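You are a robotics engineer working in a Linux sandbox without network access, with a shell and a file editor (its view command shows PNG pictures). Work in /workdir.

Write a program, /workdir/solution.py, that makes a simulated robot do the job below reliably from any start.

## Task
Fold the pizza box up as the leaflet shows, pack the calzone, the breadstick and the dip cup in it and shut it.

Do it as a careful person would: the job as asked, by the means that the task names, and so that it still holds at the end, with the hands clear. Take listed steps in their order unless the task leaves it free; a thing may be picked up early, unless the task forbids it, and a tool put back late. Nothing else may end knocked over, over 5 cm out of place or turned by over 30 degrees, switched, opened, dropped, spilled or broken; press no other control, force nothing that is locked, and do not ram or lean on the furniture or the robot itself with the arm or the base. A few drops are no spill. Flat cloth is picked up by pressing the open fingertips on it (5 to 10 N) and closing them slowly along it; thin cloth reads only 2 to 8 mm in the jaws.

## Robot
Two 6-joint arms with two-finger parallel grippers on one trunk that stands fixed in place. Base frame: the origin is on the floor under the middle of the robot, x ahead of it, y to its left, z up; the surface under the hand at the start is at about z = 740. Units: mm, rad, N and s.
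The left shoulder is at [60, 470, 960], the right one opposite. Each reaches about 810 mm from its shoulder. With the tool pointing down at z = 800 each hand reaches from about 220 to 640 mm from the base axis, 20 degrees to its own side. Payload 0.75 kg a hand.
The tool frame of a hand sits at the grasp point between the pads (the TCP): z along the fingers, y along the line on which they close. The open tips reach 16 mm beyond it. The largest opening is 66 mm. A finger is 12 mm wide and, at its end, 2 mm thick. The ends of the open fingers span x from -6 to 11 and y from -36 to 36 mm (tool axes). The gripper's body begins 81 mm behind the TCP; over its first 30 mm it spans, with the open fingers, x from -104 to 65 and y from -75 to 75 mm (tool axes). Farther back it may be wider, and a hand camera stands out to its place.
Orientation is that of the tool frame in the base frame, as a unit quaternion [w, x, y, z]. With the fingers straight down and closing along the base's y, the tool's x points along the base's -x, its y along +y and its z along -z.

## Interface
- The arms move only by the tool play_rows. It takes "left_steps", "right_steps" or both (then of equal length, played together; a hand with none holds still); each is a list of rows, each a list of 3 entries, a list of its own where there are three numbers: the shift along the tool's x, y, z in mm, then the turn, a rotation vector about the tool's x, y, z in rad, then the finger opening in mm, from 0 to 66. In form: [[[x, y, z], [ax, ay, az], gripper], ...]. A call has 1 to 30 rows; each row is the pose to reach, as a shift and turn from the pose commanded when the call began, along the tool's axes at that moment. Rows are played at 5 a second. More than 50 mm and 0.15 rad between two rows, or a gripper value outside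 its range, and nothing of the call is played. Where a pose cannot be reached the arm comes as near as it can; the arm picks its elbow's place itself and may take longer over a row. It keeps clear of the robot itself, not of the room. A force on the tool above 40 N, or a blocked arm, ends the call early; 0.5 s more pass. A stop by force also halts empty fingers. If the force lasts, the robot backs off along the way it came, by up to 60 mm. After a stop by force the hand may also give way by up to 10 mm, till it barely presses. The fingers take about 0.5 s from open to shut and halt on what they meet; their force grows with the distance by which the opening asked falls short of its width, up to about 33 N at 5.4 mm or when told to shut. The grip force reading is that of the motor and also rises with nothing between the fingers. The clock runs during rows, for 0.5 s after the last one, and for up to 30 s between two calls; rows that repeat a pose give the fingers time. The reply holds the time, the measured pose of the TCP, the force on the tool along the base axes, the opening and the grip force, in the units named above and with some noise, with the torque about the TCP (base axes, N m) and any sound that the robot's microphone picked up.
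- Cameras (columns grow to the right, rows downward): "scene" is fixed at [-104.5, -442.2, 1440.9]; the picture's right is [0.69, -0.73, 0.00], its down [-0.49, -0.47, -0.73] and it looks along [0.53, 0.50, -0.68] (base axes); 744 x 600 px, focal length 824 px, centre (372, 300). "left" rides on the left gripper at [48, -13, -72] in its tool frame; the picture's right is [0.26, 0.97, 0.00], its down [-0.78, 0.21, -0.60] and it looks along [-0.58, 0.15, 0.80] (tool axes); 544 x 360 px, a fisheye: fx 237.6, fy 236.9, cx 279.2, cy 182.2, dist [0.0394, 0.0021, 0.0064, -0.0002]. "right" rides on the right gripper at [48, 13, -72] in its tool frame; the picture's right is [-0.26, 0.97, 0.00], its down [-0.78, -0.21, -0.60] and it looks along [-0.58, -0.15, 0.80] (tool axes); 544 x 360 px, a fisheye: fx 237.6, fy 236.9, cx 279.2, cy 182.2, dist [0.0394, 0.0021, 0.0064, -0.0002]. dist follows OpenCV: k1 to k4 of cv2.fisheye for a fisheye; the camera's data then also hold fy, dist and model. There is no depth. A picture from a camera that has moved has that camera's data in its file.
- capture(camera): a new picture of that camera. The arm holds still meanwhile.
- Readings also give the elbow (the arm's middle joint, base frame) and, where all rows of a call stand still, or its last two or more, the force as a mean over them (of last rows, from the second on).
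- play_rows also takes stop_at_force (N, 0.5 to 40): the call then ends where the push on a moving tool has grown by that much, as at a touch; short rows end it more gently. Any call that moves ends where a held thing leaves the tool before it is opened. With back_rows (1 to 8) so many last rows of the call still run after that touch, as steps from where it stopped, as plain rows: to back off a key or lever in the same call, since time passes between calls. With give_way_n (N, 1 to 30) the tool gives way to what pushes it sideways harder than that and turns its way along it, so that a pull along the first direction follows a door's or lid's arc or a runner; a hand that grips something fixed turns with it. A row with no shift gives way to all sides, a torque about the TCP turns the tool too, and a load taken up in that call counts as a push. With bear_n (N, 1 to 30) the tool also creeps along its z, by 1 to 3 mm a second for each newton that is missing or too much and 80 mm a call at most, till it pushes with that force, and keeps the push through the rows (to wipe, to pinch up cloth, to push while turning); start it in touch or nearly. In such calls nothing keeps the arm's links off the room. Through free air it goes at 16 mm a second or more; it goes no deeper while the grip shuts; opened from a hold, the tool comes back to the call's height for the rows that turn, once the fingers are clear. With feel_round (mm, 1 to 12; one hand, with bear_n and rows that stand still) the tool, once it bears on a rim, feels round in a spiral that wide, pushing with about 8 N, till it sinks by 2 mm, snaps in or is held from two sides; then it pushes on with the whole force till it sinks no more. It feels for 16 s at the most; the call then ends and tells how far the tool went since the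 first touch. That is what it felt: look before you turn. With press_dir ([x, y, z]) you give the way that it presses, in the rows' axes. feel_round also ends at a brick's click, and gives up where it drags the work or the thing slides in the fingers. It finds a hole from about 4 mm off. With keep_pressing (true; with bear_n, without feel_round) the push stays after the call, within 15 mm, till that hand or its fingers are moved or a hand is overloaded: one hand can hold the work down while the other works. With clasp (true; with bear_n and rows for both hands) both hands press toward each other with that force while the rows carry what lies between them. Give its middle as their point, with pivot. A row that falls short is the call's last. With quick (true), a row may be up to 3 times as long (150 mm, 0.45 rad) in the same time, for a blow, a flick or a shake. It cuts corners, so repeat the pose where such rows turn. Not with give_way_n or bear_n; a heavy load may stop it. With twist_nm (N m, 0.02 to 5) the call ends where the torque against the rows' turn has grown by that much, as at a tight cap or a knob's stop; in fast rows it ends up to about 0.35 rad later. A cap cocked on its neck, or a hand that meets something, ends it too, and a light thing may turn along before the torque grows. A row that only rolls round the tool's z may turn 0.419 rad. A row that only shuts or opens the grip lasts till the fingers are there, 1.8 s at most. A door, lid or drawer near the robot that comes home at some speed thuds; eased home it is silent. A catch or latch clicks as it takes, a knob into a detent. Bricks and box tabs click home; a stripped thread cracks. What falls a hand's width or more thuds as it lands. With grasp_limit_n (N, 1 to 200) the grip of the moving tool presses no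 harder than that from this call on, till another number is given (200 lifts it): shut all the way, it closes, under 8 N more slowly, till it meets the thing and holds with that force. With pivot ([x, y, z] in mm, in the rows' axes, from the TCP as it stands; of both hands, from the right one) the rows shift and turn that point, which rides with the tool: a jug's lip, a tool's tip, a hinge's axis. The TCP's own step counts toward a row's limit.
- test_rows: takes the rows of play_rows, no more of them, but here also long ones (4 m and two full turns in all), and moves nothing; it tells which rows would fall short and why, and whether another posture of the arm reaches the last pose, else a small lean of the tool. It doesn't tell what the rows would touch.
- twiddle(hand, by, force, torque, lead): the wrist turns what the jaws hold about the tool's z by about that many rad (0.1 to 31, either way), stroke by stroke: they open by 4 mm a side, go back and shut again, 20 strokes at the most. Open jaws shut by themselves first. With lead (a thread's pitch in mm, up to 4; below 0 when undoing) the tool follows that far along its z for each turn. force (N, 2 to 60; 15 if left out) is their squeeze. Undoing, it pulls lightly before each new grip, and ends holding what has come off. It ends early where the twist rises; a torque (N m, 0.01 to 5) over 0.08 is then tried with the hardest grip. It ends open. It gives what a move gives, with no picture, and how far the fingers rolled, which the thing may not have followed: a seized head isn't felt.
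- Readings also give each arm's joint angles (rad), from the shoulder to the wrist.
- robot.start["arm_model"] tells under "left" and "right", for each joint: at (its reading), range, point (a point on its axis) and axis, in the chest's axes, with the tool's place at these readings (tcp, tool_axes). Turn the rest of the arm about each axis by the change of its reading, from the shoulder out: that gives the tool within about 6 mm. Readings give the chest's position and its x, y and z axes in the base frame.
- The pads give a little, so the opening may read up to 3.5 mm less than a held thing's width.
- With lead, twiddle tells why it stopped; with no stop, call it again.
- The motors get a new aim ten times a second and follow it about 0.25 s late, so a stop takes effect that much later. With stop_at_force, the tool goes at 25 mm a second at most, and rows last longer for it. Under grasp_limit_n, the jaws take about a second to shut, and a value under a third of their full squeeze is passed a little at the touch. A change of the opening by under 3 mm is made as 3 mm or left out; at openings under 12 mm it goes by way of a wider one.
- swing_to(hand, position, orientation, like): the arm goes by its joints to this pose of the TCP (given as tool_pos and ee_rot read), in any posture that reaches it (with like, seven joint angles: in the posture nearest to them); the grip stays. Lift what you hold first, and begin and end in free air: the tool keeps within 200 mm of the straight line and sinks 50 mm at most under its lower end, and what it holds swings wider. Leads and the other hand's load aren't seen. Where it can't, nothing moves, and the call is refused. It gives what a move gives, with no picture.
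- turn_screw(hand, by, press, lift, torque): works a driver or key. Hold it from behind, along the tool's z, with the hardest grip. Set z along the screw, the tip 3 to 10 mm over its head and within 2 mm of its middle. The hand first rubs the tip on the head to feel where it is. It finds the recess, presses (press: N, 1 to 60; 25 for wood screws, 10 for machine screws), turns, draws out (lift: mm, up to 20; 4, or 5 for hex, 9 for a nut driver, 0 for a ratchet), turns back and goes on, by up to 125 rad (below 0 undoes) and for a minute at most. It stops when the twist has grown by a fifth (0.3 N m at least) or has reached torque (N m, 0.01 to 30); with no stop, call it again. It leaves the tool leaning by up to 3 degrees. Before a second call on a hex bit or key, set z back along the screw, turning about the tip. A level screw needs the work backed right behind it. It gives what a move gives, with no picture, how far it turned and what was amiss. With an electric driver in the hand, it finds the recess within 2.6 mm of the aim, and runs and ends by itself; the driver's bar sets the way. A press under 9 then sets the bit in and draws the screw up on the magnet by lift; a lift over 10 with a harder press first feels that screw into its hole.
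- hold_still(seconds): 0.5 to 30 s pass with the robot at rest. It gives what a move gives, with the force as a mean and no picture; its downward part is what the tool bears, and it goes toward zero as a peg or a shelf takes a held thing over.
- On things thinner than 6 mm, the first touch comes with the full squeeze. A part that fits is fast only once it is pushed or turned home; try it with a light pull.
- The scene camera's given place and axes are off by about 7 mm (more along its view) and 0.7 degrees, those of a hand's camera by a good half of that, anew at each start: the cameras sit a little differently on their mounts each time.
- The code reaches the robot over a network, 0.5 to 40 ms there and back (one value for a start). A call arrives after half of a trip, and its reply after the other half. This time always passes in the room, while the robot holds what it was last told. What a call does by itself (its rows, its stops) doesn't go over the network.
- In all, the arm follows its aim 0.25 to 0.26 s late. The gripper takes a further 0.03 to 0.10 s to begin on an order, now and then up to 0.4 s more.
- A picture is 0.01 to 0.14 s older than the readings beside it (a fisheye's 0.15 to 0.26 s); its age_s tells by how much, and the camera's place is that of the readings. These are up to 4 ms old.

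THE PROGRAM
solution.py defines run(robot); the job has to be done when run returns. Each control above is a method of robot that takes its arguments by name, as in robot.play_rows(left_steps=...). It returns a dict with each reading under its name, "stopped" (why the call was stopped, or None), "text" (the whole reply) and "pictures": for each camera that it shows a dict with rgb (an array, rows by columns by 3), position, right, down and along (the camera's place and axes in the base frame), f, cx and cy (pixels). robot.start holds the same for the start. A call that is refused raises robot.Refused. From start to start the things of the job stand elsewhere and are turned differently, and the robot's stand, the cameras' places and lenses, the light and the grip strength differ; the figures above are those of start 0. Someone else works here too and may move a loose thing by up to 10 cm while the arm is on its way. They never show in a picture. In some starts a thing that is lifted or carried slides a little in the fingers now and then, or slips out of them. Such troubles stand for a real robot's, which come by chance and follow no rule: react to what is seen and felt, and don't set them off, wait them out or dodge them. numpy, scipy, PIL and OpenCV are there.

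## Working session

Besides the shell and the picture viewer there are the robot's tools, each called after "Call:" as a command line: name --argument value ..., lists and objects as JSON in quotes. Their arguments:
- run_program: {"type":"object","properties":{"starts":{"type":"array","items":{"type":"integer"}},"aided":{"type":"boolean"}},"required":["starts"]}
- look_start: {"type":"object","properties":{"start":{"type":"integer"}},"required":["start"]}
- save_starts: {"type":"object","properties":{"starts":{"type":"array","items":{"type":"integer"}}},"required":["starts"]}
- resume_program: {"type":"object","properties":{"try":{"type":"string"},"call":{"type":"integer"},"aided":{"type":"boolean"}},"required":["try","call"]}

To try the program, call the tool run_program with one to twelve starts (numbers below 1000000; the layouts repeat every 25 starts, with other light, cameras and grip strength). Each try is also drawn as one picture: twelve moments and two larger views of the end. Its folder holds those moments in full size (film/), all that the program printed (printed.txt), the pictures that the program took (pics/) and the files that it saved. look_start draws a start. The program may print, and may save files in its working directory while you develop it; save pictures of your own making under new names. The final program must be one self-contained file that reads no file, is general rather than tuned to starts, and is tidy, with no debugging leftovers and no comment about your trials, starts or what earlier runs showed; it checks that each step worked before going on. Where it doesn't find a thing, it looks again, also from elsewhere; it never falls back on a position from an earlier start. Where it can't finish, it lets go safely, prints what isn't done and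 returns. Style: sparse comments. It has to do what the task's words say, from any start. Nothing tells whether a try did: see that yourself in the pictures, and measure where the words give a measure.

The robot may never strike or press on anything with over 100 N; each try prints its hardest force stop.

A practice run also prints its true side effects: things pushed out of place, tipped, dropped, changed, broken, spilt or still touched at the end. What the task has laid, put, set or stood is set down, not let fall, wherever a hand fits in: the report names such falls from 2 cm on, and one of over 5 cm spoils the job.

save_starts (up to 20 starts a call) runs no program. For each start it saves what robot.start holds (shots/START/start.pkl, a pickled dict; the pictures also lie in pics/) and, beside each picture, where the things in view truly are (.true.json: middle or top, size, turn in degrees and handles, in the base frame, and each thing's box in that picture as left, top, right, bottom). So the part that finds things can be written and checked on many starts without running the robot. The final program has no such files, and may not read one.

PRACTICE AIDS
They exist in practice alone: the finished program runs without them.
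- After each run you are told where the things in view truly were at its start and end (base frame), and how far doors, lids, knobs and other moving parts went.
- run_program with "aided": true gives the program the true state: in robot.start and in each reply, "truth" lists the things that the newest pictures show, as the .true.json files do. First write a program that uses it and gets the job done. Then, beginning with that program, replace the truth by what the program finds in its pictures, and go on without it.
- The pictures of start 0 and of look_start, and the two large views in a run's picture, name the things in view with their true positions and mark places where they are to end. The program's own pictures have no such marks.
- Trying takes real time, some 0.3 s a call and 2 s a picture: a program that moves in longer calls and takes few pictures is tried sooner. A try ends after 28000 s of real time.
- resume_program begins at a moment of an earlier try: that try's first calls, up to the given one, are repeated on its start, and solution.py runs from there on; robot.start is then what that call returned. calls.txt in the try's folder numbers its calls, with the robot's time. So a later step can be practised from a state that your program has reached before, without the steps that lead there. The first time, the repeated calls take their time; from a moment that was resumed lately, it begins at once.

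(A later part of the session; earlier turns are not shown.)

Call:
run_program --starts '[300,301,302,303,304,305,306,307,308,309]' --aided false

```text
start 300: the program ran to its end; ended at 1341 s after 597 calls; force stops 2, the hardest at 40 N; side effects: none; picture: runs/096_start300/film.png
truly, at the start (base frame, mm): pizza box middle [416.0, 110.0, 741.0], turned 11.0 degrees; calzone middle [398.0, -261.0, 761.0], turned -55.0 degrees; pizza box inside top [416.0, 111.0, 743.0], turned 11.0 degrees; breadstick middle [474.0, -222.0, 760.0], turned -68.0 degrees; dip cup middle [545.0, -185.0, 762.0], turned -52.0 degrees; pizza box left side middle [306.0, 88.0, 741.0], turned to 0.0 degrees (shut 90.0, open 0.0); pizza box left back ear middle [284.0, 202.0, 741.0], turned to 0.0 degrees (shut 90.0, open 0.0); pizza box back wall middle [394.0, 225.0, 741.0], turned to -0.0 degrees (shut 90.0, open 0.0); pizza box left front ear middle [329.0, -27.0, 741.0], turned to -0.0 degrees (shut 90.0, open 0.0); pizza box front wall middle [439.0, -5.0, 741.0], turned to -0.0 degrees (shut 90.0, open 0.0); pizza box wall top middle [445.0, -34.0, 741.0], turned to -0.0 degrees (shut 90.0, open 0.0); pizza box right side middle [526.0, 132.0, 741.0], turned to 0.0 degrees (shut 90.0, open 0.0); serving board middle [474.0, -222.0, 745.0], turned -62.0 degrees; pizza box inner wall middle [450.0, -62.0, 741.0], turned to 0.0 degrees (shut 90.0, open 0.0); pizza box right back ear middle [503.0, 246.0, 741.0], turned to 0.0 degrees (shut 90.0, open 0.0); pizza box left lid wing middle [271.0, 318.0, 741.0], turned to 0.0 degrees (shut 90.0, open 0.0)
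truly, at the end (base frame, mm): scrap tray middle [370.0, 660.0, 751.0], turned -90.0 degrees; pizza box back wall middle [388.0, 185.0, 767.0], turned to 87.6 degrees (shut 90.0, open 0.0); serving board middle [474.0, -222.0, 745.0], turned -62.0 degrees; pizza box lid middle [388.0, 99.0, 791.0], turned to 93.2 degrees (shut 90.0, open 0.0); pizza box left lid wing middle [305.0, 97.0, 771.0], turned to 89.2 degrees (shut 90.0, open 0.0); pizza box left side middle [301.0, 93.0, 767.0], turned to 89.5 degrees (shut 90.0, open 0.0); pizza box right lid wing middle [470.0, 95.0, 771.0], turned to 87.9 degrees (shut 90.0, open 0.0); pizza box right side middle [474.0, 91.0, 767.0], turned to 89.3 degrees (shut 90.0, open 0.0)
truly, parts that move: pizza box left side turns from 90 (shut) to 0 (open) degrees: 0 at the start, 0 to 162.7 on the way, 89.5 at the end; pizza box left back ear turns from 90 (shut) to 0 (open) degrees: 0 at the start, -78.6 to 143.1 on the way, 89.4 at the end; pizza box back wall turns from 90 (shut) to 0 (open) degrees: -0 at the start, -1.9 to 90.5 on the way, 87.6 at the end; pizza box left front ear turns from 90 (shut) to 0 (open) degrees: -0 at the start, -78.4 to 143.1 on the way, 89.6 at the end; pizza box front wall turns from 90 (shut) to 0 (open) degrees: -0 at the start, -5.2 to 90.5 on the way, 89.4 at the end; pizza box wall top turns from 90 (shut) to 0 (open) degrees: -0 at the start, -0.3 to 97.1 on the way, 89.5 at the end; pizza box right side turns from 90 (shut) to 0 (open) degrees: 0 at the start, 0 to 162.6 on the way, 89.3 at the end; pizza box inner wall turns from 90 (shut) to 0 (open) degrees: 0 at the start, 0 to 109.9 on the way, 89.8 at the end
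The box is folded, packed and shut.

start 301: the program ran to its end; ended at 1239 s after 554 calls; force stops 0; side effects: none; picture: runs/096_start301/film.png
truly, at the start (base frame, mm): pizza box middle [447.0, 127.0, 741.0], turned 39.0 degrees; calzone middle [372.0, -224.0, 761.0], turned -71.0 degrees; pizza box inside top [446.0, 128.0, 743.0], turned 39.0 degrees; breadstick middle [456.0, -207.0, 760.0], turned -84.0 degrees; dip cup middle [534.0, -190.0, 762.0], turned -68.0 degrees; serving board middle [456.0, -207.0, 745.0], turned -78.0 degrees; pizza box left front ear middle [434.0, -35.0, 741.0], turned to -0.0 degrees (shut 90.0, open 0.0); pizza box left back ear middle [286.0, 147.0, 741.0], turned to 0.0 degrees (shut 90.0, open 0.0); pizza box left side middle [360.0, 56.0, 741.0], turned to 0.0 degrees (shut 90.0, open 0.0); pizza box inner wall middle [557.0, -9.0, 741.0], turned to 0.0 degrees (shut 90.0, open 0.0); pizza box wall top middle [539.0, 13.0, 741.0], turned to -0.0 degrees (shut 90.0, open 0.0); pizza box front wall middle [521.0, 36.0, 741.0], turned to -0.0 degrees (shut 90.0, open 0.0); pizza box left lid wing middle [221.0, 243.0, 741.0], turned to 0.0 degrees (shut 90.0, open 0.0); pizza box back wall middle [373.0, 218.0, 741.0], turned to -0.0 degrees (shut 90.0, open 0.0); pizza box lid middle [302.0, 305.0, 741.0], turned to -0.0 degrees (shut 90.0, open 0.0); pizza box right back ear middle [460.0, 288.0, 741.0], turned to 0.0 degrees (shut 90.0, open 0.0)
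truly, at the end (base frame, mm): pizza box back wall middle [384.0, 187.0, 767.0], turned to 87.6 degrees (shut 90.0, open 0.0); serving board middle [456.0, -207.0, 745.0], turned -78.0 degrees; pizza box lid middle [382.0, 101.0, 791.0], turned to 93.6 degrees (shut 90.0, open 0.0); pizza box left lid wing middle [300.0, 100.0, 771.0], turned to 88.7 degrees (shut 90.0, open 0.0); pizza box left side middle [295.0, 96.0, 767.0], turned to 89.4 degrees (shut 90.0, open 0.0); pizza box right lid wing middle [465.0, 97.0, 771.0], turned to 88.7 degrees (shut 90.0, open 0.0); pizza box right side middle [469.0, 92.0, 767.0], turned to 89.6 degrees (shut 90.0, open 0.0)
truly, parts that move: pizza box left front ear turns from 90 (shut) to 0 (open) degrees: -0 at the start, -78.8 to 142.8 on the way, 89.6 at the end; pizza box left back ear turns from 90 (shut) to 0 (open) degrees: 0 at the start, -78.8 to 144.2 on the way, 89.4 at the end; pizza box left side turns from 90 (shut) to 0 (open) degrees: 0 at the start, -0.1 to 163.1 on the way, 89.4 at the end; pizza box inner wall turns from 90 (shut) to 0 (open) degrees: 0 at the start, 0 to 102.3 on the way, 88 at the end; pizza box wall top turns from 90 (shut) to 0 (open) degrees: -0 at the start, -0.2 to 97 on the way, 91.2 at the end; pizza box front wall turns from 90 (shut) to 0 (open) degrees: -0 at the start, -5 to 90.5 on the way, 89.4 at the end; pizza box left lid wing turns from 90 (shut) to 0 (open) degrees: 0 at the start, 0 to 172 on the way, 88.7 at the end; pizza box back wall turns from 90 (shut) to 0 (open) degrees: -0 at the start, -1.1 to 90.5 on the way, 87.6 at the end
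The box is folded, packed and shut.

start 302: the program ran to its end; ended at 1511 s after 675 calls; force stops 0; side effects: none; picture: runs/096_start302/film.png
truly, at the start (base frame, mm): pizza box middle [381.0, 43.0, 741.0], turned -19.0 degrees; calzone middle [368.0, -244.0, 761.0], turned -88.0 degrees; pizza box inside top [382.0, 45.0, 743.0], turned -19.0 degrees; breadstick middle [453.0, -251.0, 760.0], turned -101.0 degrees; dip cup middle [533.0, -258.0, 762.0], turned -85.0 degrees; serving board middle [453.0, -251.0, 745.0], turned -95.0 degrees; pizza box inner wall middle [326.0, -122.0, 741.0], turned to 0.0 degrees (shut 90.0, open 0.0); pizza box wall top middle [335.0, -95.0, 741.0], turned to -0.0 degrees (shut 90.0, open 0.0); pizza box right front ear middle [450.0, -104.0, 741.0], turned to -0.0 degrees (shut 90.0, open 0.0); pizza box front wall middle [344.0, -68.0, 741.0], turned to -0.0 degrees (shut 90.0, open 0.0); pizza box left front ear middle [238.0, -32.0, 741.0], turned to -0.0 degrees (shut 90.0, open 0.0); pizza box left side middle [275.0, 79.0, 741.0], turned to 0.0 degrees (shut 90.0, open 0.0); pizza box right side middle [488.0, 8.0, 741.0], turned to 0.0 degrees (shut 90.0, open 0.0); pizza box left back ear middle [313.0, 190.0, 741.0], turned to 0.0 degrees (shut 90.0, open 0.0); pizza box back wall middle [419.0, 155.0, 741.0], turned to -0.0 degrees (shut 90.0, open 0.0); pizza box right back ear middle [525.0, 118.0, 741.0], turned to 0.0 degrees (shut 90.0, open 0.0)
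truly, at the end (base frame, mm): serving board middle [453.0, -251.0, 745.0], turned -95.0 degrees; pizza box left back ear middle [327.0, 185.0, 767.0], turned to 89.4 degrees (shut 90.0, open 0.0); pizza box back wall middle [385.0, 189.0, 767.0], turned to 87.6 degrees (shut 90.0, open 0.0); pizza box right back ear middle [443.0, 185.0, 767.0], turned to 89.4 degrees (shut 90.0, open 0.0); pizza box lid middle [385.0, 104.0, 791.0], turned to 93.5 degrees (shut 90.0, open 0.0); pizza box left lid wing middle [303.0, 101.0, 771.0], turned to 89.0 degrees (shut 90.0, open 0.0); pizza box left side middle [299.0, 97.0, 767.0], turned to 89.6 degrees (shut 90.0, open 0.0); pizza box right lid wing middle [468.0, 101.0, 771.0], turned to 88.2 degrees (shut 90.0, open 0.0); pizza box right side middle [472.0, 96.0, 767.0], turned to 89.5 degrees (shut 90.0, open 0.0)
truly, parts that move: pizza box inner wall turns from 90 (shut) to 0 (open) degrees: 0 at the start, 0 to 110.5 on the way, 89.4 at the end; pizza box wall top turns from 90 (shut) to 0 (open) degrees: -0 at the start, -0.3 to 97.1 on the way, 89.8 at the end; pizza box right front ear turns from 90 (shut) to 0 (open) degrees: -0 at the start, -68.5 to 142.6 on the way, 89.6 at the end; pizza box front wall turns from 90 (shut) to 0 (open) degrees: -0 at the start, -6.5 to 90.5 on the way, 89.4 at the end; pizza box left front ear turns from 90 (shut) to 0 (open) degrees: -0 at the start, -77.7 to 149.9 on the way, 89.6 at the end; pizza box left side turns from 90 (shut) to 0 (open) degrees: 0 at the start, 0 to 162.8 on the way, 89.6 at the end; pizza box right side turns from 90 (shut) to 0 (open) degrees: 0 at the start, 0 to 161 on the way, 89.5 at the end; pizza box left back ear turns from 90 (shut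) to 0 (open) degrees: 0 at the start, -78 to 149.5 on the way, 89.4 at the end
The box is folded, packed and shut.

start 303: the program ran to its end; ended at 1364 s after 610 calls; force stops 2, the hardest at 48 N; side effects: none; picture: runs/096_start303/film.png
truly, at the start (base frame, mm): pizza box middle [492.0, 129.0, 741.0], turned -5.0 degrees; calzone middle [356.0, -176.0, 761.0], turned -87.0 degrees; pizza box inside top [493.0, 131.0, 743.0], turned -5.0 degrees; breadstick middle [441.0, -181.0, 760.0], turned -100.0 degrees; dip cup middle [521.0, -187.0, 762.0], turned -84.0 degrees; pizza box left side middle [381.0, 139.0, 741.0], turned to 0.0 degrees (shut 90.0, open 0.0); pizza box left front ear middle [371.0, 22.0, 741.0], turned to -0.0 degrees (shut 90.0, open 0.0); pizza box left back ear middle [391.0, 255.0, 741.0], turned to 0.0 degrees (shut 90.0, open 0.0); serving board middle [441.0, -181.0, 745.0], turned -94.0 degrees; pizza box inner wall middle [477.0, -45.0, 741.0], turned to 0.0 degrees (shut 90.0, open 0.0); pizza box wall top middle [480.0, -16.0, 741.0], turned to -0.0 degrees (shut 90.0, open 0.0); pizza box front wall middle [482.0, 12.0, 741.0], turned to -0.0 degrees (shut 90.0, open 0.0); pizza box back wall middle [502.0, 246.0, 741.0], turned to -0.0 degrees (shut 90.0, open 0.0); pizza box left lid wing middle [411.0, 370.0, 741.0], turned to 0.0 degrees (shut 90.0, open 0.0)
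truly, at the end (base frame, mm): pizza box back wall middle [384.0, 182.0, 767.0], turned to 87.6 degrees (shut 90.0, open 0.0); pizza box right back ear middle [442.0, 177.0, 767.0], turned to 89.5 degrees (shut 90.0, open 0.0); serving board middle [441.0, -181.0, 745.0], turned -94.0 degrees; pizza box lid middle [383.0, 97.0, 791.0], turned to 93.5 degrees (shut 90.0, open 0.0); pizza box left lid wing middle [301.0, 95.0, 771.0], turned to 89.4 degrees (shut 90.0, open 0.0); pizza box left side middle [296.0, 91.0, 767.0], turned to 89.4 degrees (shut 90.0, open 0.0); scrap tray middle [420.0, 760.0, 751.0], turned -90.0 degrees; pizza box right lid wing middle [465.0, 92.0, 771.0], turned to 89.0 degrees (shut 90.0, open 0.0); pizza box right side middle [469.0, 88.0, 767.0], turned to 89.4 degrees (shut 90.0, open 0.0)
truly, parts that move: pizza box left side turns from 90 (shut) to 0 (open) degrees: 0 at the start, 0 to 163.2 on the way, 89.4 at the end; pizza box left front ear turns from 90 (shut) to 0 (open) degrees: -0 at the start, -78.8 to 150.2 on the way, 89.6 at the end; pizza box left back ear turns from 90 (shut) to 0 (open) degrees: 0 at the start, -78.8 to 151 on the way, 89.5 at the end; pizza box inner wall turns from 90 (shut) to 0 (open) degrees: 0 at the start, 0 to 110 on the way, 90.9 at the end; pizza box wall top turns from 90 (shut) to 0 (open) degrees: -0 at the start, -0.3 to 96.1 on the way, 88.3 at the end; pizza box front wall turns from 90 (shut) to 0 (open) degrees: -0 at the start, -4.3 to 90.5 on the way, 89.4 at the end; pizza box back wall turns from 90 (shut) to 0 (open) degrees: -0 at the start, -1.9 to 90.5 on the way, 87.6 at the end; pizza box left lid wing turns from 90 (shut) to 0 (open) degrees: 0 at the start, 0 to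 172 on the way, 89.4 at the end
The box is folded, packed and shut.

start 304: the program ran to its end; ended at 1424 s after 627 calls; force stops 0; side effects: none; picture: runs/096_start304/film.png
truly, at the start (base frame, mm): pizza box middle [412.0, 115.0, 741.0], turned 11.0 degrees; calzone middle [512.0, -184.0, 761.0], turned -96.0 degrees; pizza box inside top [412.0, 117.0, 743.0], turned 11.0 degrees; breadstick middle [595.0, -203.0, 760.0], turned -109.0 degrees; dip cup middle [673.0, -222.0, 762.0], turned -93.0 degrees; pizza box left side middle [302.0, 94.0, 741.0], turned to 0.0 degrees (shut 90.0, open 0.0); pizza box left back ear middle [281.0, 209.0, 741.0], turned to 0.0 degrees (shut 90.0, open 0.0); pizza box left front ear middle [324.0, -21.0, 741.0], turned to -0.0 degrees (shut 90.0, open 0.0); pizza box inner wall middle [445.0, -57.0, 741.0], turned to -0.0 degrees (shut 90.0, open 0.0); pizza box wall top middle [439.0, -29.0, 741.0], turned to -0.0 degrees (shut 90.0, open 0.0); pizza box front wall middle [434.0, 0.0, 741.0], turned to -0.0 degrees (shut 90.0, open 0.0); pizza box back wall middle [391.0, 230.0, 741.0], turned to -0.0 degrees (shut 90.0, open 0.0); pizza box left lid wing middle [269.0, 325.0, 741.0], turned to 0.0 degrees (shut 90.0, open 0.0); pizza box right side middle [523.0, 136.0, 741.0], turned to 0.0 degrees (shut 90.0, open 0.0); pizza box lid middle [370.0, 340.0, 741.0], turned to 0.0 degrees (shut 90.0, open 0.0); serving board middle [595.0, -203.0, 745.0], turned -103.0 degrees
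truly, at the end (base frame, mm): pizza box middle [382.0, 93.0, 741.0], turned 1.0 degrees; pizza box back wall middle [381.0, 186.0, 767.0], turned to 87.6 degrees (shut 90.0, open 0.0); scrap tray middle [420.0, 710.0, 751.0], turned -90.0 degrees; pizza box lid middle [382.0, 100.0, 790.0], turned to 94.2 degrees (shut 90.0, open 0.0); pizza box left lid wing middle [300.0, 97.0, 770.0], turned to 89.6 degrees (shut 90.0, open 0.0); pizza box left side middle [295.0, 92.0, 767.0], turned to 89.6 degrees (shut 90.0, open 0.0); serving board middle [595.0, -203.0, 745.0], turned -103.0 degrees; pizza box right side middle [469.0, 94.0, 767.0], turned to 89.6 degrees (shut 90.0, open 0.0)
truly, parts that move: pizza box left side turns from 90 (shut) to 0 (open) degrees: 0 at the start, -0.1 to 163.1 on the way, 89.6 at the end; pizza box left back ear turns from 90 (shut) to 0 (open) degrees: 0 at the start, -78.8 to 148.6 on the way, 89.5 at the end; pizza box left front ear turns from 90 (shut) to 0 (open) degrees: -0 at the start, -78.8 to 150.3 on the way, 89.6 at the end; pizza box inner wall turns from 90 (shut) to 0 (open) degrees: -0 at the start, -0 to 110 on the way, 90.3 at the end; pizza box wall top turns from 90 (shut) to 0 (open) degrees: -0 at the start, -0 to 90.3 on the way, 88.9 at the end; pizza box front wall turns from 90 (shut) to 0 (open) degrees: -0 at the start, -6.5 to 90.5 on the way, 89.4 at the end; pizza box back wall turns from 90 (shut) to 0 (open) degrees: -0 at the start, -1 to 90.5 on the way, 87.6 at the end; pizza box left lid wing turns from 90 (shut) to 0 (open) degrees: 0 at the start, 0 to 172 on the way, 89.6 at the end
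The box is folded, packed and shut.

start 305: the program ran to its end; ended at 1393 s after 630 calls; force stops 1, the hardest at 40 N; side effects: none; picture: runs/096_start305/film.png
truly, at the start (base frame, mm): pizza box middle [321.0, 192.0, 741.0], turned 21.0 degrees; calzone middle [613.0, -174.0, 761.0], turned 83.0 degrees; pizza box inside top [321.0, 193.0, 743.0], turned 21.0 degrees; breadstick middle [530.0, -153.0, 760.0], turned 70.0 degrees; dip cup middle [453.0, -133.0, 762.0], turned 86.0 degrees; pizza box front wall middle [364.0, 82.0, 741.0], turned to -0.0 degrees (shut 90.0, open 0.0); pizza box wall top middle [374.0, 56.0, 741.0], turned to -0.0 degrees (shut 90.0, open 0.0); pizza box inner wall middle [384.0, 29.0, 741.0], turned to -0.0 degrees (shut 90.0, open 0.0); pizza box left front ear middle [259.0, 42.0, 741.0], turned to -0.0 degrees (shut 90.0, open 0.0); pizza box left side middle [217.0, 151.0, 741.0], turned to 0.0 degrees (shut 90.0, open 0.0); pizza box right front ear middle [468.0, 123.0, 741.0], turned to -0.0 degrees (shut 90.0, open 0.0); pizza box right side middle [426.0, 232.0, 741.0], turned to 0.0 degrees (shut 90.0, open 0.0); pizza box back wall middle [279.0, 301.0, 741.0], turned to -0.0 degrees (shut 90.0, open 0.0); serving board middle [530.0, -153.0, 745.0], turned 76.0 degrees; pizza box left back ear middle [174.0, 260.0, 741.0], turned to 0.0 degrees (shut 90.0, open 0.0); pizza box right back ear middle [383.0, 341.0, 741.0], turned to 0.0 degrees (shut 90.0, open 0.0)
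truly, at the end (base frame, mm): pizza box middle [385.0, 102.0, 741.0], turned 3.0 degrees; pizza box back wall middle [381.0, 194.0, 767.0], turned to 87.6 degrees (shut 90.0, open 0.0); pizza box right back ear middle [439.0, 193.0, 767.0], turned to 89.4 degrees (shut 90.0, open 0.0); pizza box lid middle [385.0, 109.0, 791.0], turned to 93.7 degrees (shut 90.0, open 0.0); scrap tray middle [320.0, 760.0, 751.0], turned -90.0 degrees; pizza box left lid wing middle [302.0, 102.0, 770.0], turned to 88.2 degrees (shut 90.0, open 0.0); pizza box left side middle [298.0, 98.0, 767.0], turned to 89.5 degrees (shut 90.0, open 0.0); pizza box right lid wing middle [467.0, 110.0, 770.0], turned to 88.4 degrees (shut 90.0, open 0.0); serving board middle [530.0, -153.0, 745.0], turned 76.0 degrees; pizza box right side middle [472.0, 106.0, 767.0], turned to 89.5 degrees (shut 90.0, open 0.0)
truly, parts that move: pizza box front wall turns from 90 (shut) to 0 (open) degrees: -0 at the start, -6 to 90.5 on the way, 89.4 at the end; pizza box wall top turns from 90 (shut) to 0 (open) degrees: -0 at the start, -0 to 96.6 on the way, 91.3 at the end; pizza box inner wall turns from 90 (shut) to 0 (open) degrees: -0 at the start, -0 to 110.4 on the way, 87.9 at the end; pizza box left front ear turns from 90 (shut) to 0 (open) degrees: -0 at the start, -76.2 to 150.1 on the way, 89.6 at the end; pizza box left side turns from 90 (shut) to 0 (open) degrees: 0 at the start, 0 to 162.5 on the way, 89.5 at the end; pizza box right front ear turns from 90 (shut) to 0 (open) degrees: -0 at the start, -68.9 to 142.4 on the way, 89.6 at the end; pizza box right side turns from 90 (shut) to 0 (open) degrees: 0 at the start, 0 to 160.9 on the way, 89.5 at the end; pizza box back wall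 turns from 90 (shut) to 0 (open) degrees: -0 at the start, -1.9 to 90.5 on the way, 87.6 at the end
The box is folded, packed and shut.

start 306: the program ran to its end; ended at 1485 s after 651 calls; force stops 1, the hardest at 40 N; side effects: none; picture: runs/096_start306/film.png
truly, at the start (base frame, mm): pizza box middle [439.0, 220.0, 741.0], turned -2.0 degrees; calzone middle [403.0, -109.0, 761.0], turned -100.0 degrees; pizza box inside top [439.0, 221.0, 743.0], turned -2.0 degrees; breadstick middle [485.0, -134.0, 760.0], turned -113.0 degrees; dip cup middle [561.0, -157.0, 762.0], turned -97.0 degrees; pizza box left front ear middle [322.0, 107.0, 741.0], turned to -0.0 degrees (shut 90.0, open 0.0); pizza box left side middle [327.0, 224.0, 741.0], turned to 0.0 degrees (shut 90.0, open 0.0); pizza box front wall middle [434.0, 103.0, 741.0], turned to -0.0 degrees (shut 90.0, open 0.0); pizza box wall top middle [433.0, 74.0, 741.0], turned to -0.0 degrees (shut 90.0, open 0.0); pizza box inner wall middle [432.0, 45.0, 741.0], turned to 0.0 degrees (shut 90.0, open 0.0); serving board middle [485.0, -134.0, 745.0], turned -107.0 degrees; pizza box left back ear middle [332.0, 341.0, 741.0], turned to 0.0 degrees (shut 90.0, open 0.0); pizza box right front ear middle [546.0, 98.0, 741.0], turned to -0.0 degrees (shut 90.0, open 0.0); pizza box back wall middle [444.0, 337.0, 741.0], turned to -0.0 degrees (shut 90.0, open 0.0); pizza box right side middle [551.0, 215.0, 741.0], turned to 0.0 degrees (shut 90.0, open 0.0); pizza box right back ear middle [556.0, 332.0, 741.0], turned to 0.0 degrees (shut 90.0, open 0.0)
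truly, at the end (base frame, mm): pizza box middle [384.0, 92.0, 741.0], turned -1.0 degrees; pizza box back wall middle [385.0, 185.0, 767.0], turned to 87.6 degrees (shut 90.0, open 0.0); pizza box lid middle [384.0, 100.0, 792.0], turned to 92.9 degrees (shut 90.0, open 0.0); pizza box left lid wing middle [302.0, 97.0, 772.0], turned to 90.6 degrees (shut 90.0, open 0.0); pizza box left side middle [297.0, 93.0, 767.0], turned to 89.3 degrees (shut 90.0, open 0.0); serving board middle [485.0, -133.0, 745.0], turned -107.0 degrees; leaflet middle [696.0, 281.0, 873.0], turned -92.0 degrees; pizza box right side middle [471.0, 92.0, 767.0], turned to 89.3 degrees (shut 90.0, open 0.0)
truly, parts that move: pizza box left front ear turns from 90 (shut) to 0 (open) degrees: -0 at the start, -78.8 to 151.2 on the way, 89.6 at the end; pizza box left side turns from 90 (shut) to 0 (open) degrees: 0 at the start, 0 to 163.3 on the way, 89.3 at the end; pizza box front wall turns from 90 (shut) to 0 (open) degrees: -0 at the start, -6.3 to 90.5 on the way, 89.5 at the end; pizza box wall top turns from 90 (shut) to 0 (open) degrees: -0 at the start, -0.1 to 96.8 on the way, 84.3 at the end; pizza box inner wall turns from 90 (shut) to 0 (open) degrees: 0 at the start, 0 to 110.4 on the way, 94.9 at the end; pizza box left back ear turns from 90 (shut) to 0 (open) degrees: 0 at the start, -78.8 to 149.5 on the way, 89.4 at the end; pizza box right front ear turns from 90 (shut) to 0 (open) degrees: -0 at the start, -77.8 to 142.7 on the way, 89.6 at the end; pizza box back wall turns from 90 (shut) to 0 (open) degrees: -0 at the start, -1.9 to 90.5 on the way, 87.6 at the end
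The box is folded, packed and shut.

start 307: the program ran to its end; ended at 1319 s after 580 calls; force stops 0; side effects: none; picture: runs/096_start307/film.png
truly, at the start (base frame, mm): pizza box middle [483.0, 43.0, 742.0], turned 2.0 degrees; calzone middle [444.0, -265.0, 761.0], turned 104.0 degrees; pizza box inside top [483.0, 45.0, 743.0], turned 2.0 degrees; breadstick middle [360.0, -276.0, 760.0], turned 91.0 degrees; dip cup middle [280.0, -286.0, 762.0], turned 107.0 degrees; pizza box left side middle [371.0, 39.0, 742.0], turned to -0.0 degrees (shut 90.0, open 0.0); pizza box left front ear middle [375.0, -78.0, 742.0], turned to -0.0 degrees (shut 90.0, open 0.0); pizza box left back ear middle [366.0, 156.0, 742.0], turned to 0.0 degrees (shut 90.0, open 0.0); pizza box front wall middle [487.0, -74.0, 742.0], turned to 0.0 degrees (shut 90.0, open 0.0); pizza box wall top middle [488.0, -103.0, 742.0], turned to 0.0 degrees (shut 90.0, open 0.0); serving board middle [360.0, -276.0, 745.0], turned 97.0 degrees; pizza box back wall middle [478.0, 160.0, 742.0], turned to -0.0 degrees (shut 90.0, open 0.0); pizza box inner wall middle [489.0, -131.0, 741.0], turned to 0.0 degrees (shut 90.0, open 0.0); pizza box right side middle [595.0, 48.0, 742.0], turned to -0.0 degrees (shut 90.0, open 0.0); pizza box left lid wing middle [372.0, 272.0, 741.0], turned to 0.0 degrees (shut 90.0, open 0.0); pizza box right front ear middle [599.0, -70.0, 742.0], turned to 0.0 degrees (shut 90.0, open 0.0)
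truly, at the end (base frame, mm): pizza box middle [375.0, 88.0, 741.0], turned 0.0 degrees; serving board middle [359.0, -276.0, 745.0], turned 97.0 degrees; pizza box back wall middle [375.0, 181.0, 767.0], turned to 87.6 degrees (shut 90.0, open 0.0); pizza box lid middle [375.0, 96.0, 791.0], turned to 93.6 degrees (shut 90.0, open 0.0); pizza box left lid wing middle [293.0, 93.0, 771.0], turned to 88.6 degrees (shut 90.0, open 0.0); pizza box left side middle [288.0, 89.0, 767.0], turned to 89.5 degrees (shut 90.0, open 0.0); pizza box right side middle [462.0, 88.0, 767.0], turned to 89.4 degrees (shut 90.0, open 0.0)
truly, parts that move: pizza box left side turns from 90 (shut) to 0 (open) degrees: -0 at the start, -0 to 163.2 on the way, 89.5 at the end; pizza box left front ear turns from 90 (shut) to 0 (open) degrees: -0 at the start, -78.8 to 142.8 on the way, 89.6 at the end; pizza box left back ear turns from 90 (shut) to 0 (open) degrees: 0 at the start, -78.8 to 143.7 on the way, 89.4 at the end; pizza box front wall turns from 90 (shut) to 0 (open) degrees: 0 at the start, -5.5 to 90.5 on the way, 89.4 at the end; pizza box wall top turns from 90 (shut) to 0 (open) degrees: 0 at the start, -0.2 to 97 on the way, 89.4 at the end; pizza box back wall turns from 90 (shut) to 0 (open) degrees: -0 at the start, -1.9 to 90.5 on the way, 87.6 at the end; pizza box inner wall turns from 90 (shut) to 0 (open) degrees: 0 at the start, 0 to 99.9 on the way, 89.8 at the end; pizza box right side turns from 90 (shut) to 0 (open) degrees: -0 at the start, -0 to 162.8 on the way, 89.4 at the end
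The box is folded, packed and shut.

start 308: the program ran to its end; ended at 1376 s after 611 calls; force stops 0; side effects: none; picture: runs/096_start308/film.png
truly, at the start (base frame, mm): pizza box middle [338.0, 118.0, 741.0], turned 2.0 degrees; calzone middle [303.0, -161.0, 761.0], turned -88.0 degrees; pizza box inside top [338.0, 119.0, 743.0], turned 2.0 degrees; breadstick middle [388.0, -168.0, 760.0], turned -101.0 degrees; dip cup middle [468.0, -175.0, 762.0], turned -85.0 degrees; serving board middle [388.0, -168.0, 745.0], turned -95.0 degrees; pizza box left side middle [226.0, 113.0, 741.0], turned to 0.0 degrees (shut 90.0, open 0.0); pizza box front wall middle [343.0, 0.0, 741.0], turned to -0.0 degrees (shut 90.0, open 0.0); pizza box right side middle [450.0, 123.0, 741.0], turned to 0.0 degrees (shut 90.0, open 0.0); pizza box back wall middle [333.0, 235.0, 741.0], turned to -0.0 degrees (shut 90.0, open 0.0); pizza box wall top middle [344.0, -28.0, 741.0], turned to -0.0 degrees (shut 90.0, open 0.0); pizza box left front ear middle [231.0, -5.0, 741.0], turned to -0.0 degrees (shut 90.0, open 0.0); pizza box right front ear middle [455.0, 5.0, 741.0], turned to -0.0 degrees (shut 90.0, open 0.0); pizza box inner wall middle [345.0, -57.0, 741.0], turned to 0.0 degrees (shut 90.0, open 0.0); pizza box left back ear middle [221.0, 229.0, 741.0], turned to 0.0 degrees (shut 90.0, open 0.0); pizza box right back ear middle [445.0, 239.0, 741.0], turned to 0.0 degrees (shut 90.0, open 0.0)
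truly, at the end (base frame, mm): pizza box back wall middle [378.0, 187.0, 767.0], turned to 87.6 degrees (shut 90.0, open 0.0); serving board middle [388.0, -168.0, 745.0], turned -95.0 degrees; pizza box lid middle [379.0, 102.0, 791.0], turned to 93.4 degrees (shut 90.0, open 0.0); pizza box left lid wing middle [297.0, 98.0, 771.0], turned to 89.1 degrees (shut 90.0, open 0.0); pizza box left side middle [292.0, 93.0, 767.0], turned to 89.4 degrees (shut 90.0, open 0.0); leaflet middle [697.0, 286.0, 873.0], turned -81.0 degrees; pizza box right side middle [466.0, 96.0, 767.0], turned to 89.4 degrees (shut 90.0, open 0.0)
truly, parts that move: pizza box left side turns from 90 (shut) to 0 (open) degrees: 0 at the start, 0 to 163.6 on the way, 89.4 at the end; pizza box front wall turns from 90 (shut) to 0 (open) degrees: -0 at the start, -2.4 to 90.5 on the way, 89.4 at the end; pizza box right side turns from 90 (shut) to 0 (open) degrees: 0 at the start, 0 to 162.7 on the way, 89.4 at the end; pizza box back wall turns from 90 (shut) to 0 (open) degrees: -0 at the start, -1.9 to 90.5 on the way, 87.6 at the end; pizza box wall top turns from 90 (shut) to 0 (open) degrees: -0 at the start, -0.1 to 95.3 on the way, 89.9 at the end; pizza box left front ear turns from 90 (shut) to 0 (open) degrees: -0 at the start, -78.8 to 142.7 on the way, 89.6 at the end; pizza box right front ear turns from 90 (shut) to 0 (open) degrees: -0 at the start, -77.7 to 142.5 on the way, 89.6 at the end; pizza box inner wall turns from 90 (shut) to 0 (open) degrees: 0 at the start, 0 to 108.4 on the way, 89.3 at the end
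The box is folded, packed and shut.

start 309: the program ran to its end; ended at 1292 s after 599 calls; force stops 3, the hardest at 44 N; side effects: none; picture: runs/096_start309/film.png
truly, at the start (base frame, mm): pizza box middle [389.0, 76.0, 741.0], turned 35.0 degrees; calzone middle [311.0, -232.0, 761.0], turned -89.0 degrees; pizza box inside top [388.0, 77.0, 743.0], turned 35.0 degrees; breadstick middle [395.0, -241.0, 760.0], turned -102.0 degrees; dip cup middle [475.0, -250.0, 762.0], turned -86.0 degrees; serving board middle [395.0, -241.0, 745.0], turned -96.0 degrees; pizza box left side middle [297.0, 11.0, 741.0], turned to 0.0 degrees (shut 90.0, open 0.0); pizza box left back ear middle [230.0, 107.0, 741.0], turned to 0.0 degrees (shut 90.0, open 0.0); pizza box left front ear middle [365.0, -85.0, 741.0], turned to -0.0 degrees (shut 90.0, open 0.0); pizza box back wall middle [322.0, 172.0, 741.0], turned to -0.0 degrees (shut 90.0, open 0.0); pizza box front wall middle [456.0, -20.0, 741.0], turned to -0.0 degrees (shut 90.0, open 0.0); pizza box wall top middle [473.0, -44.0, 741.0], turned to -0.0 degrees (shut 90.0, open 0.0); pizza box inner wall middle [489.0, -67.0, 741.0], turned to 0.0 degrees (shut 90.0, open 0.0); pizza box left lid wing middle [172.0, 208.0, 741.0], turned to 0.0 degrees (shut 90.0, open 0.0); pizza box right side middle [481.0, 140.0, 741.0], turned to -0.0 degrees (shut 90.0, open 0.0); pizza box lid middle [258.0, 264.0, 741.0], turned to -0.0 degrees (shut 90.0, open 0.0)
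truly, at the end (base frame, mm): pizza box middle [380.0, 89.0, 741.0], turned 3.0 degrees; scrap tray middle [323.0, 638.0, 751.0], turned -87.0 degrees; serving board middle [395.0, -241.0, 745.0], turned -96.0 degrees; pizza box back wall middle [375.0, 181.0, 767.0], turned to 87.7 degrees (shut 90.0, open 0.0); pizza box right back ear middle [433.0, 180.0, 767.0], turned to 89.6 degrees (shut 90.0, open 0.0); pizza box lid middle [380.0, 96.0, 790.0], turned to 93.7 degrees (shut 90.0, open 0.0); pizza box left lid wing middle [298.0, 88.0, 770.0], turned to 89.4 degrees (shut 90.0, open 0.0); pizza box left side middle [294.0, 84.0, 767.0], turned to 89.5 degrees (shut 90.0, open 0.0); pizza box right lid wing middle [462.0, 97.0, 770.0], turned to 89.1 degrees (shut 90.0, open 0.0); pizza box right side middle [467.0, 93.0, 767.0], turned to 89.5 degrees (shut 90.0, open 0.0)
truly, parts that move: pizza box left side turns from 90 (shut) to 0 (open) degrees: 0 at the start, 0 to 162.7 on the way, 89.5 at the end; pizza box left back ear turns from 90 (shut) to 0 (open) degrees: 0 at the start, -78.8 to 143 on the way, 89.6 at the end; pizza box left front ear turns from 90 (shut) to 0 (open) degrees: -0 at the start, -78.8 to 142 on the way, 89.6 at the end; pizza box back wall turns from 90 (shut) to 0 (open) degrees: -0 at the start, -1.9 to 90.5 on the way, 87.7 at the end; pizza box front wall turns from 90 (shut) to 0 (open) degrees: -0 at the start, -5.4 to 90.5 on the way, 89.4 at the end; pizza box wall top turns from 90 (shut) to 0 (open) degrees: -0 at the start, -0.3 to 97.4 on the way, 90.4 at the end; pizza box inner wall turns from 90 (shut) to 0 (open) degrees: 0 at the start, 0 to 110.1 on the way, 88.8 at the end; pizza box left lid wing turns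 from 90 (shut) to 0 (open) degrees: 0 at the start, 0 to 172 on the way, 89.4 at the end
The box is folded, packed and shut.
```

View /workdir/runs/096_start300/film.png

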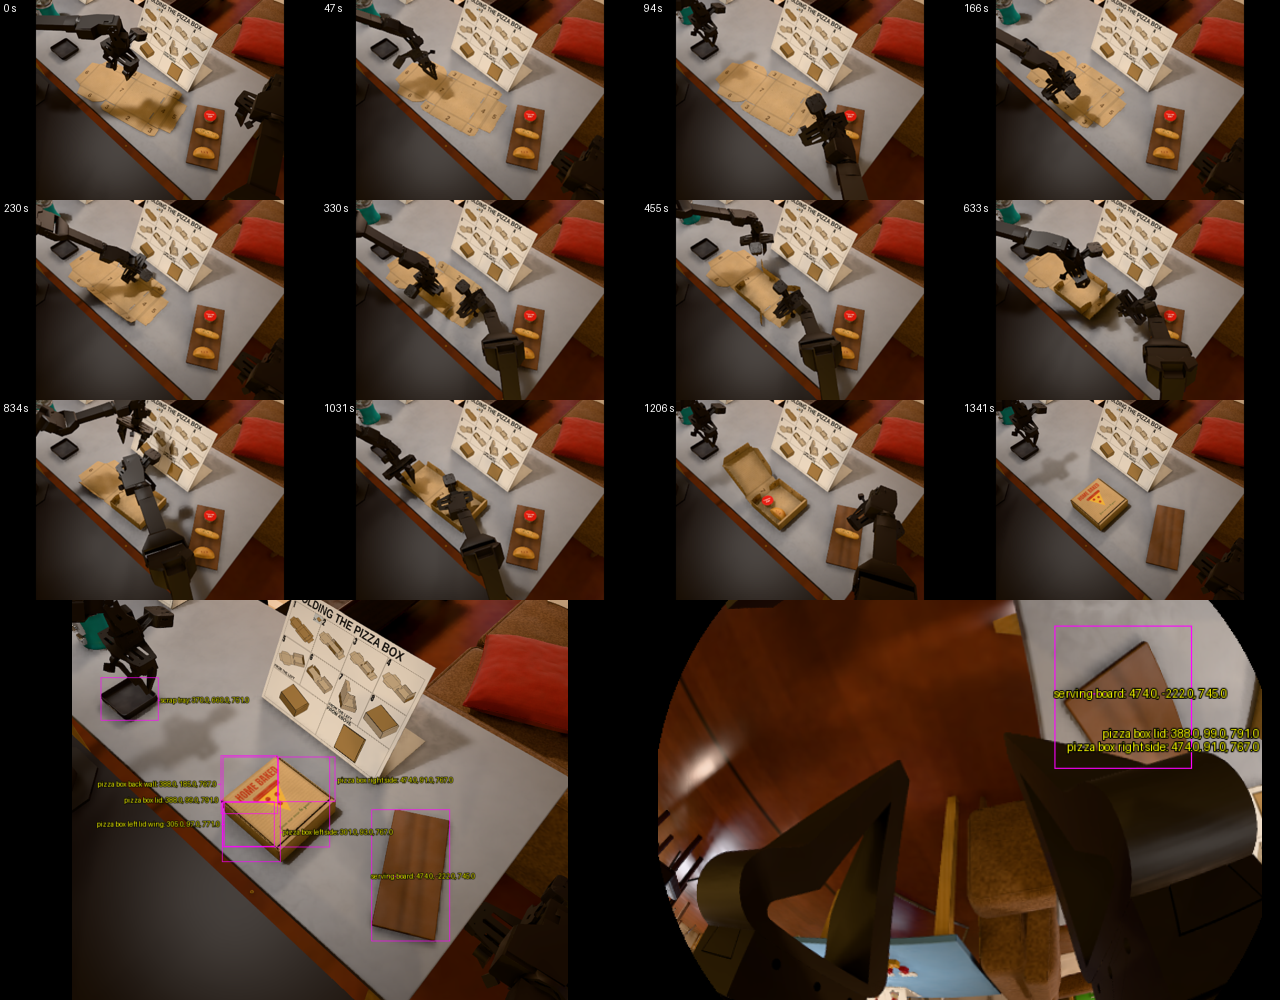

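```bash
cd /workdir && ls runs/096_start300 runs/096_start300/film | head -50; ls runs/096_start300/pics | wc -l; ls runs/096_start300/pics | tail -20; cat runs/096_start306/printed.txt | head -30; cat mont.py
```

```text
runs/096_start300:
calls.txt
film
film.png
pics
printed.txt
solution.py

runs/096_start300/film:
00_0s.png
01_47s.png
02_94s.png
03_166s.png
04_230s.png
05_330s.png
06_455s.png
07_633s.png
08_834s.png
09_1031s.png
10_1206s.png
11_1341s.png
232
597_right.json
597_right.png
610_right.json
610_right.png
612_right.json
612_right.png
614_left.json
614_left.png
617_left.json
617_left.png
619_right.json
619_right.png
644_left.json
644_left.png
646_left.json
646_left.png
648_left.json
648_left.png
651_left.json
651_left.png
The box is folded, packed and shut.
import sys
from PIL import Image
def mont(files,out='v/a.png',cols=2,scale=1.5,gain=1.0,gamma=1.0):
    ims=[Image.open(f).convert('RGB') for f in files]
    w=max(i.width for i in ims); h=max(i.height for i in ims)
    w=int(w*scale);h=int(h*scale)
    rows=(len(ims)+cols-1)//cols
    W=Image.new('RGB',(w*cols,h*rows))
    for j,i in enumerate(ims):
        W.paste(i.resize((int(i.width*scale),int(i.height*scale)),Image.LANCZOS),((j%cols)*w,(j//cols)*h))
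    W.point(lambda v:min(255,int(255*(v*gain/255)**gamma))).save(out)
if __name__=='__main__':
    a=sys.argv[1:]; k={}
    fs=[]
    for x in a:
        if '=' in x:
            n,v=x.split('='); k[n]=v if n=='out' else (int(v) if n=='cols' else float(v))
        else: fs.append(x)
    mont(fs,**k)
```

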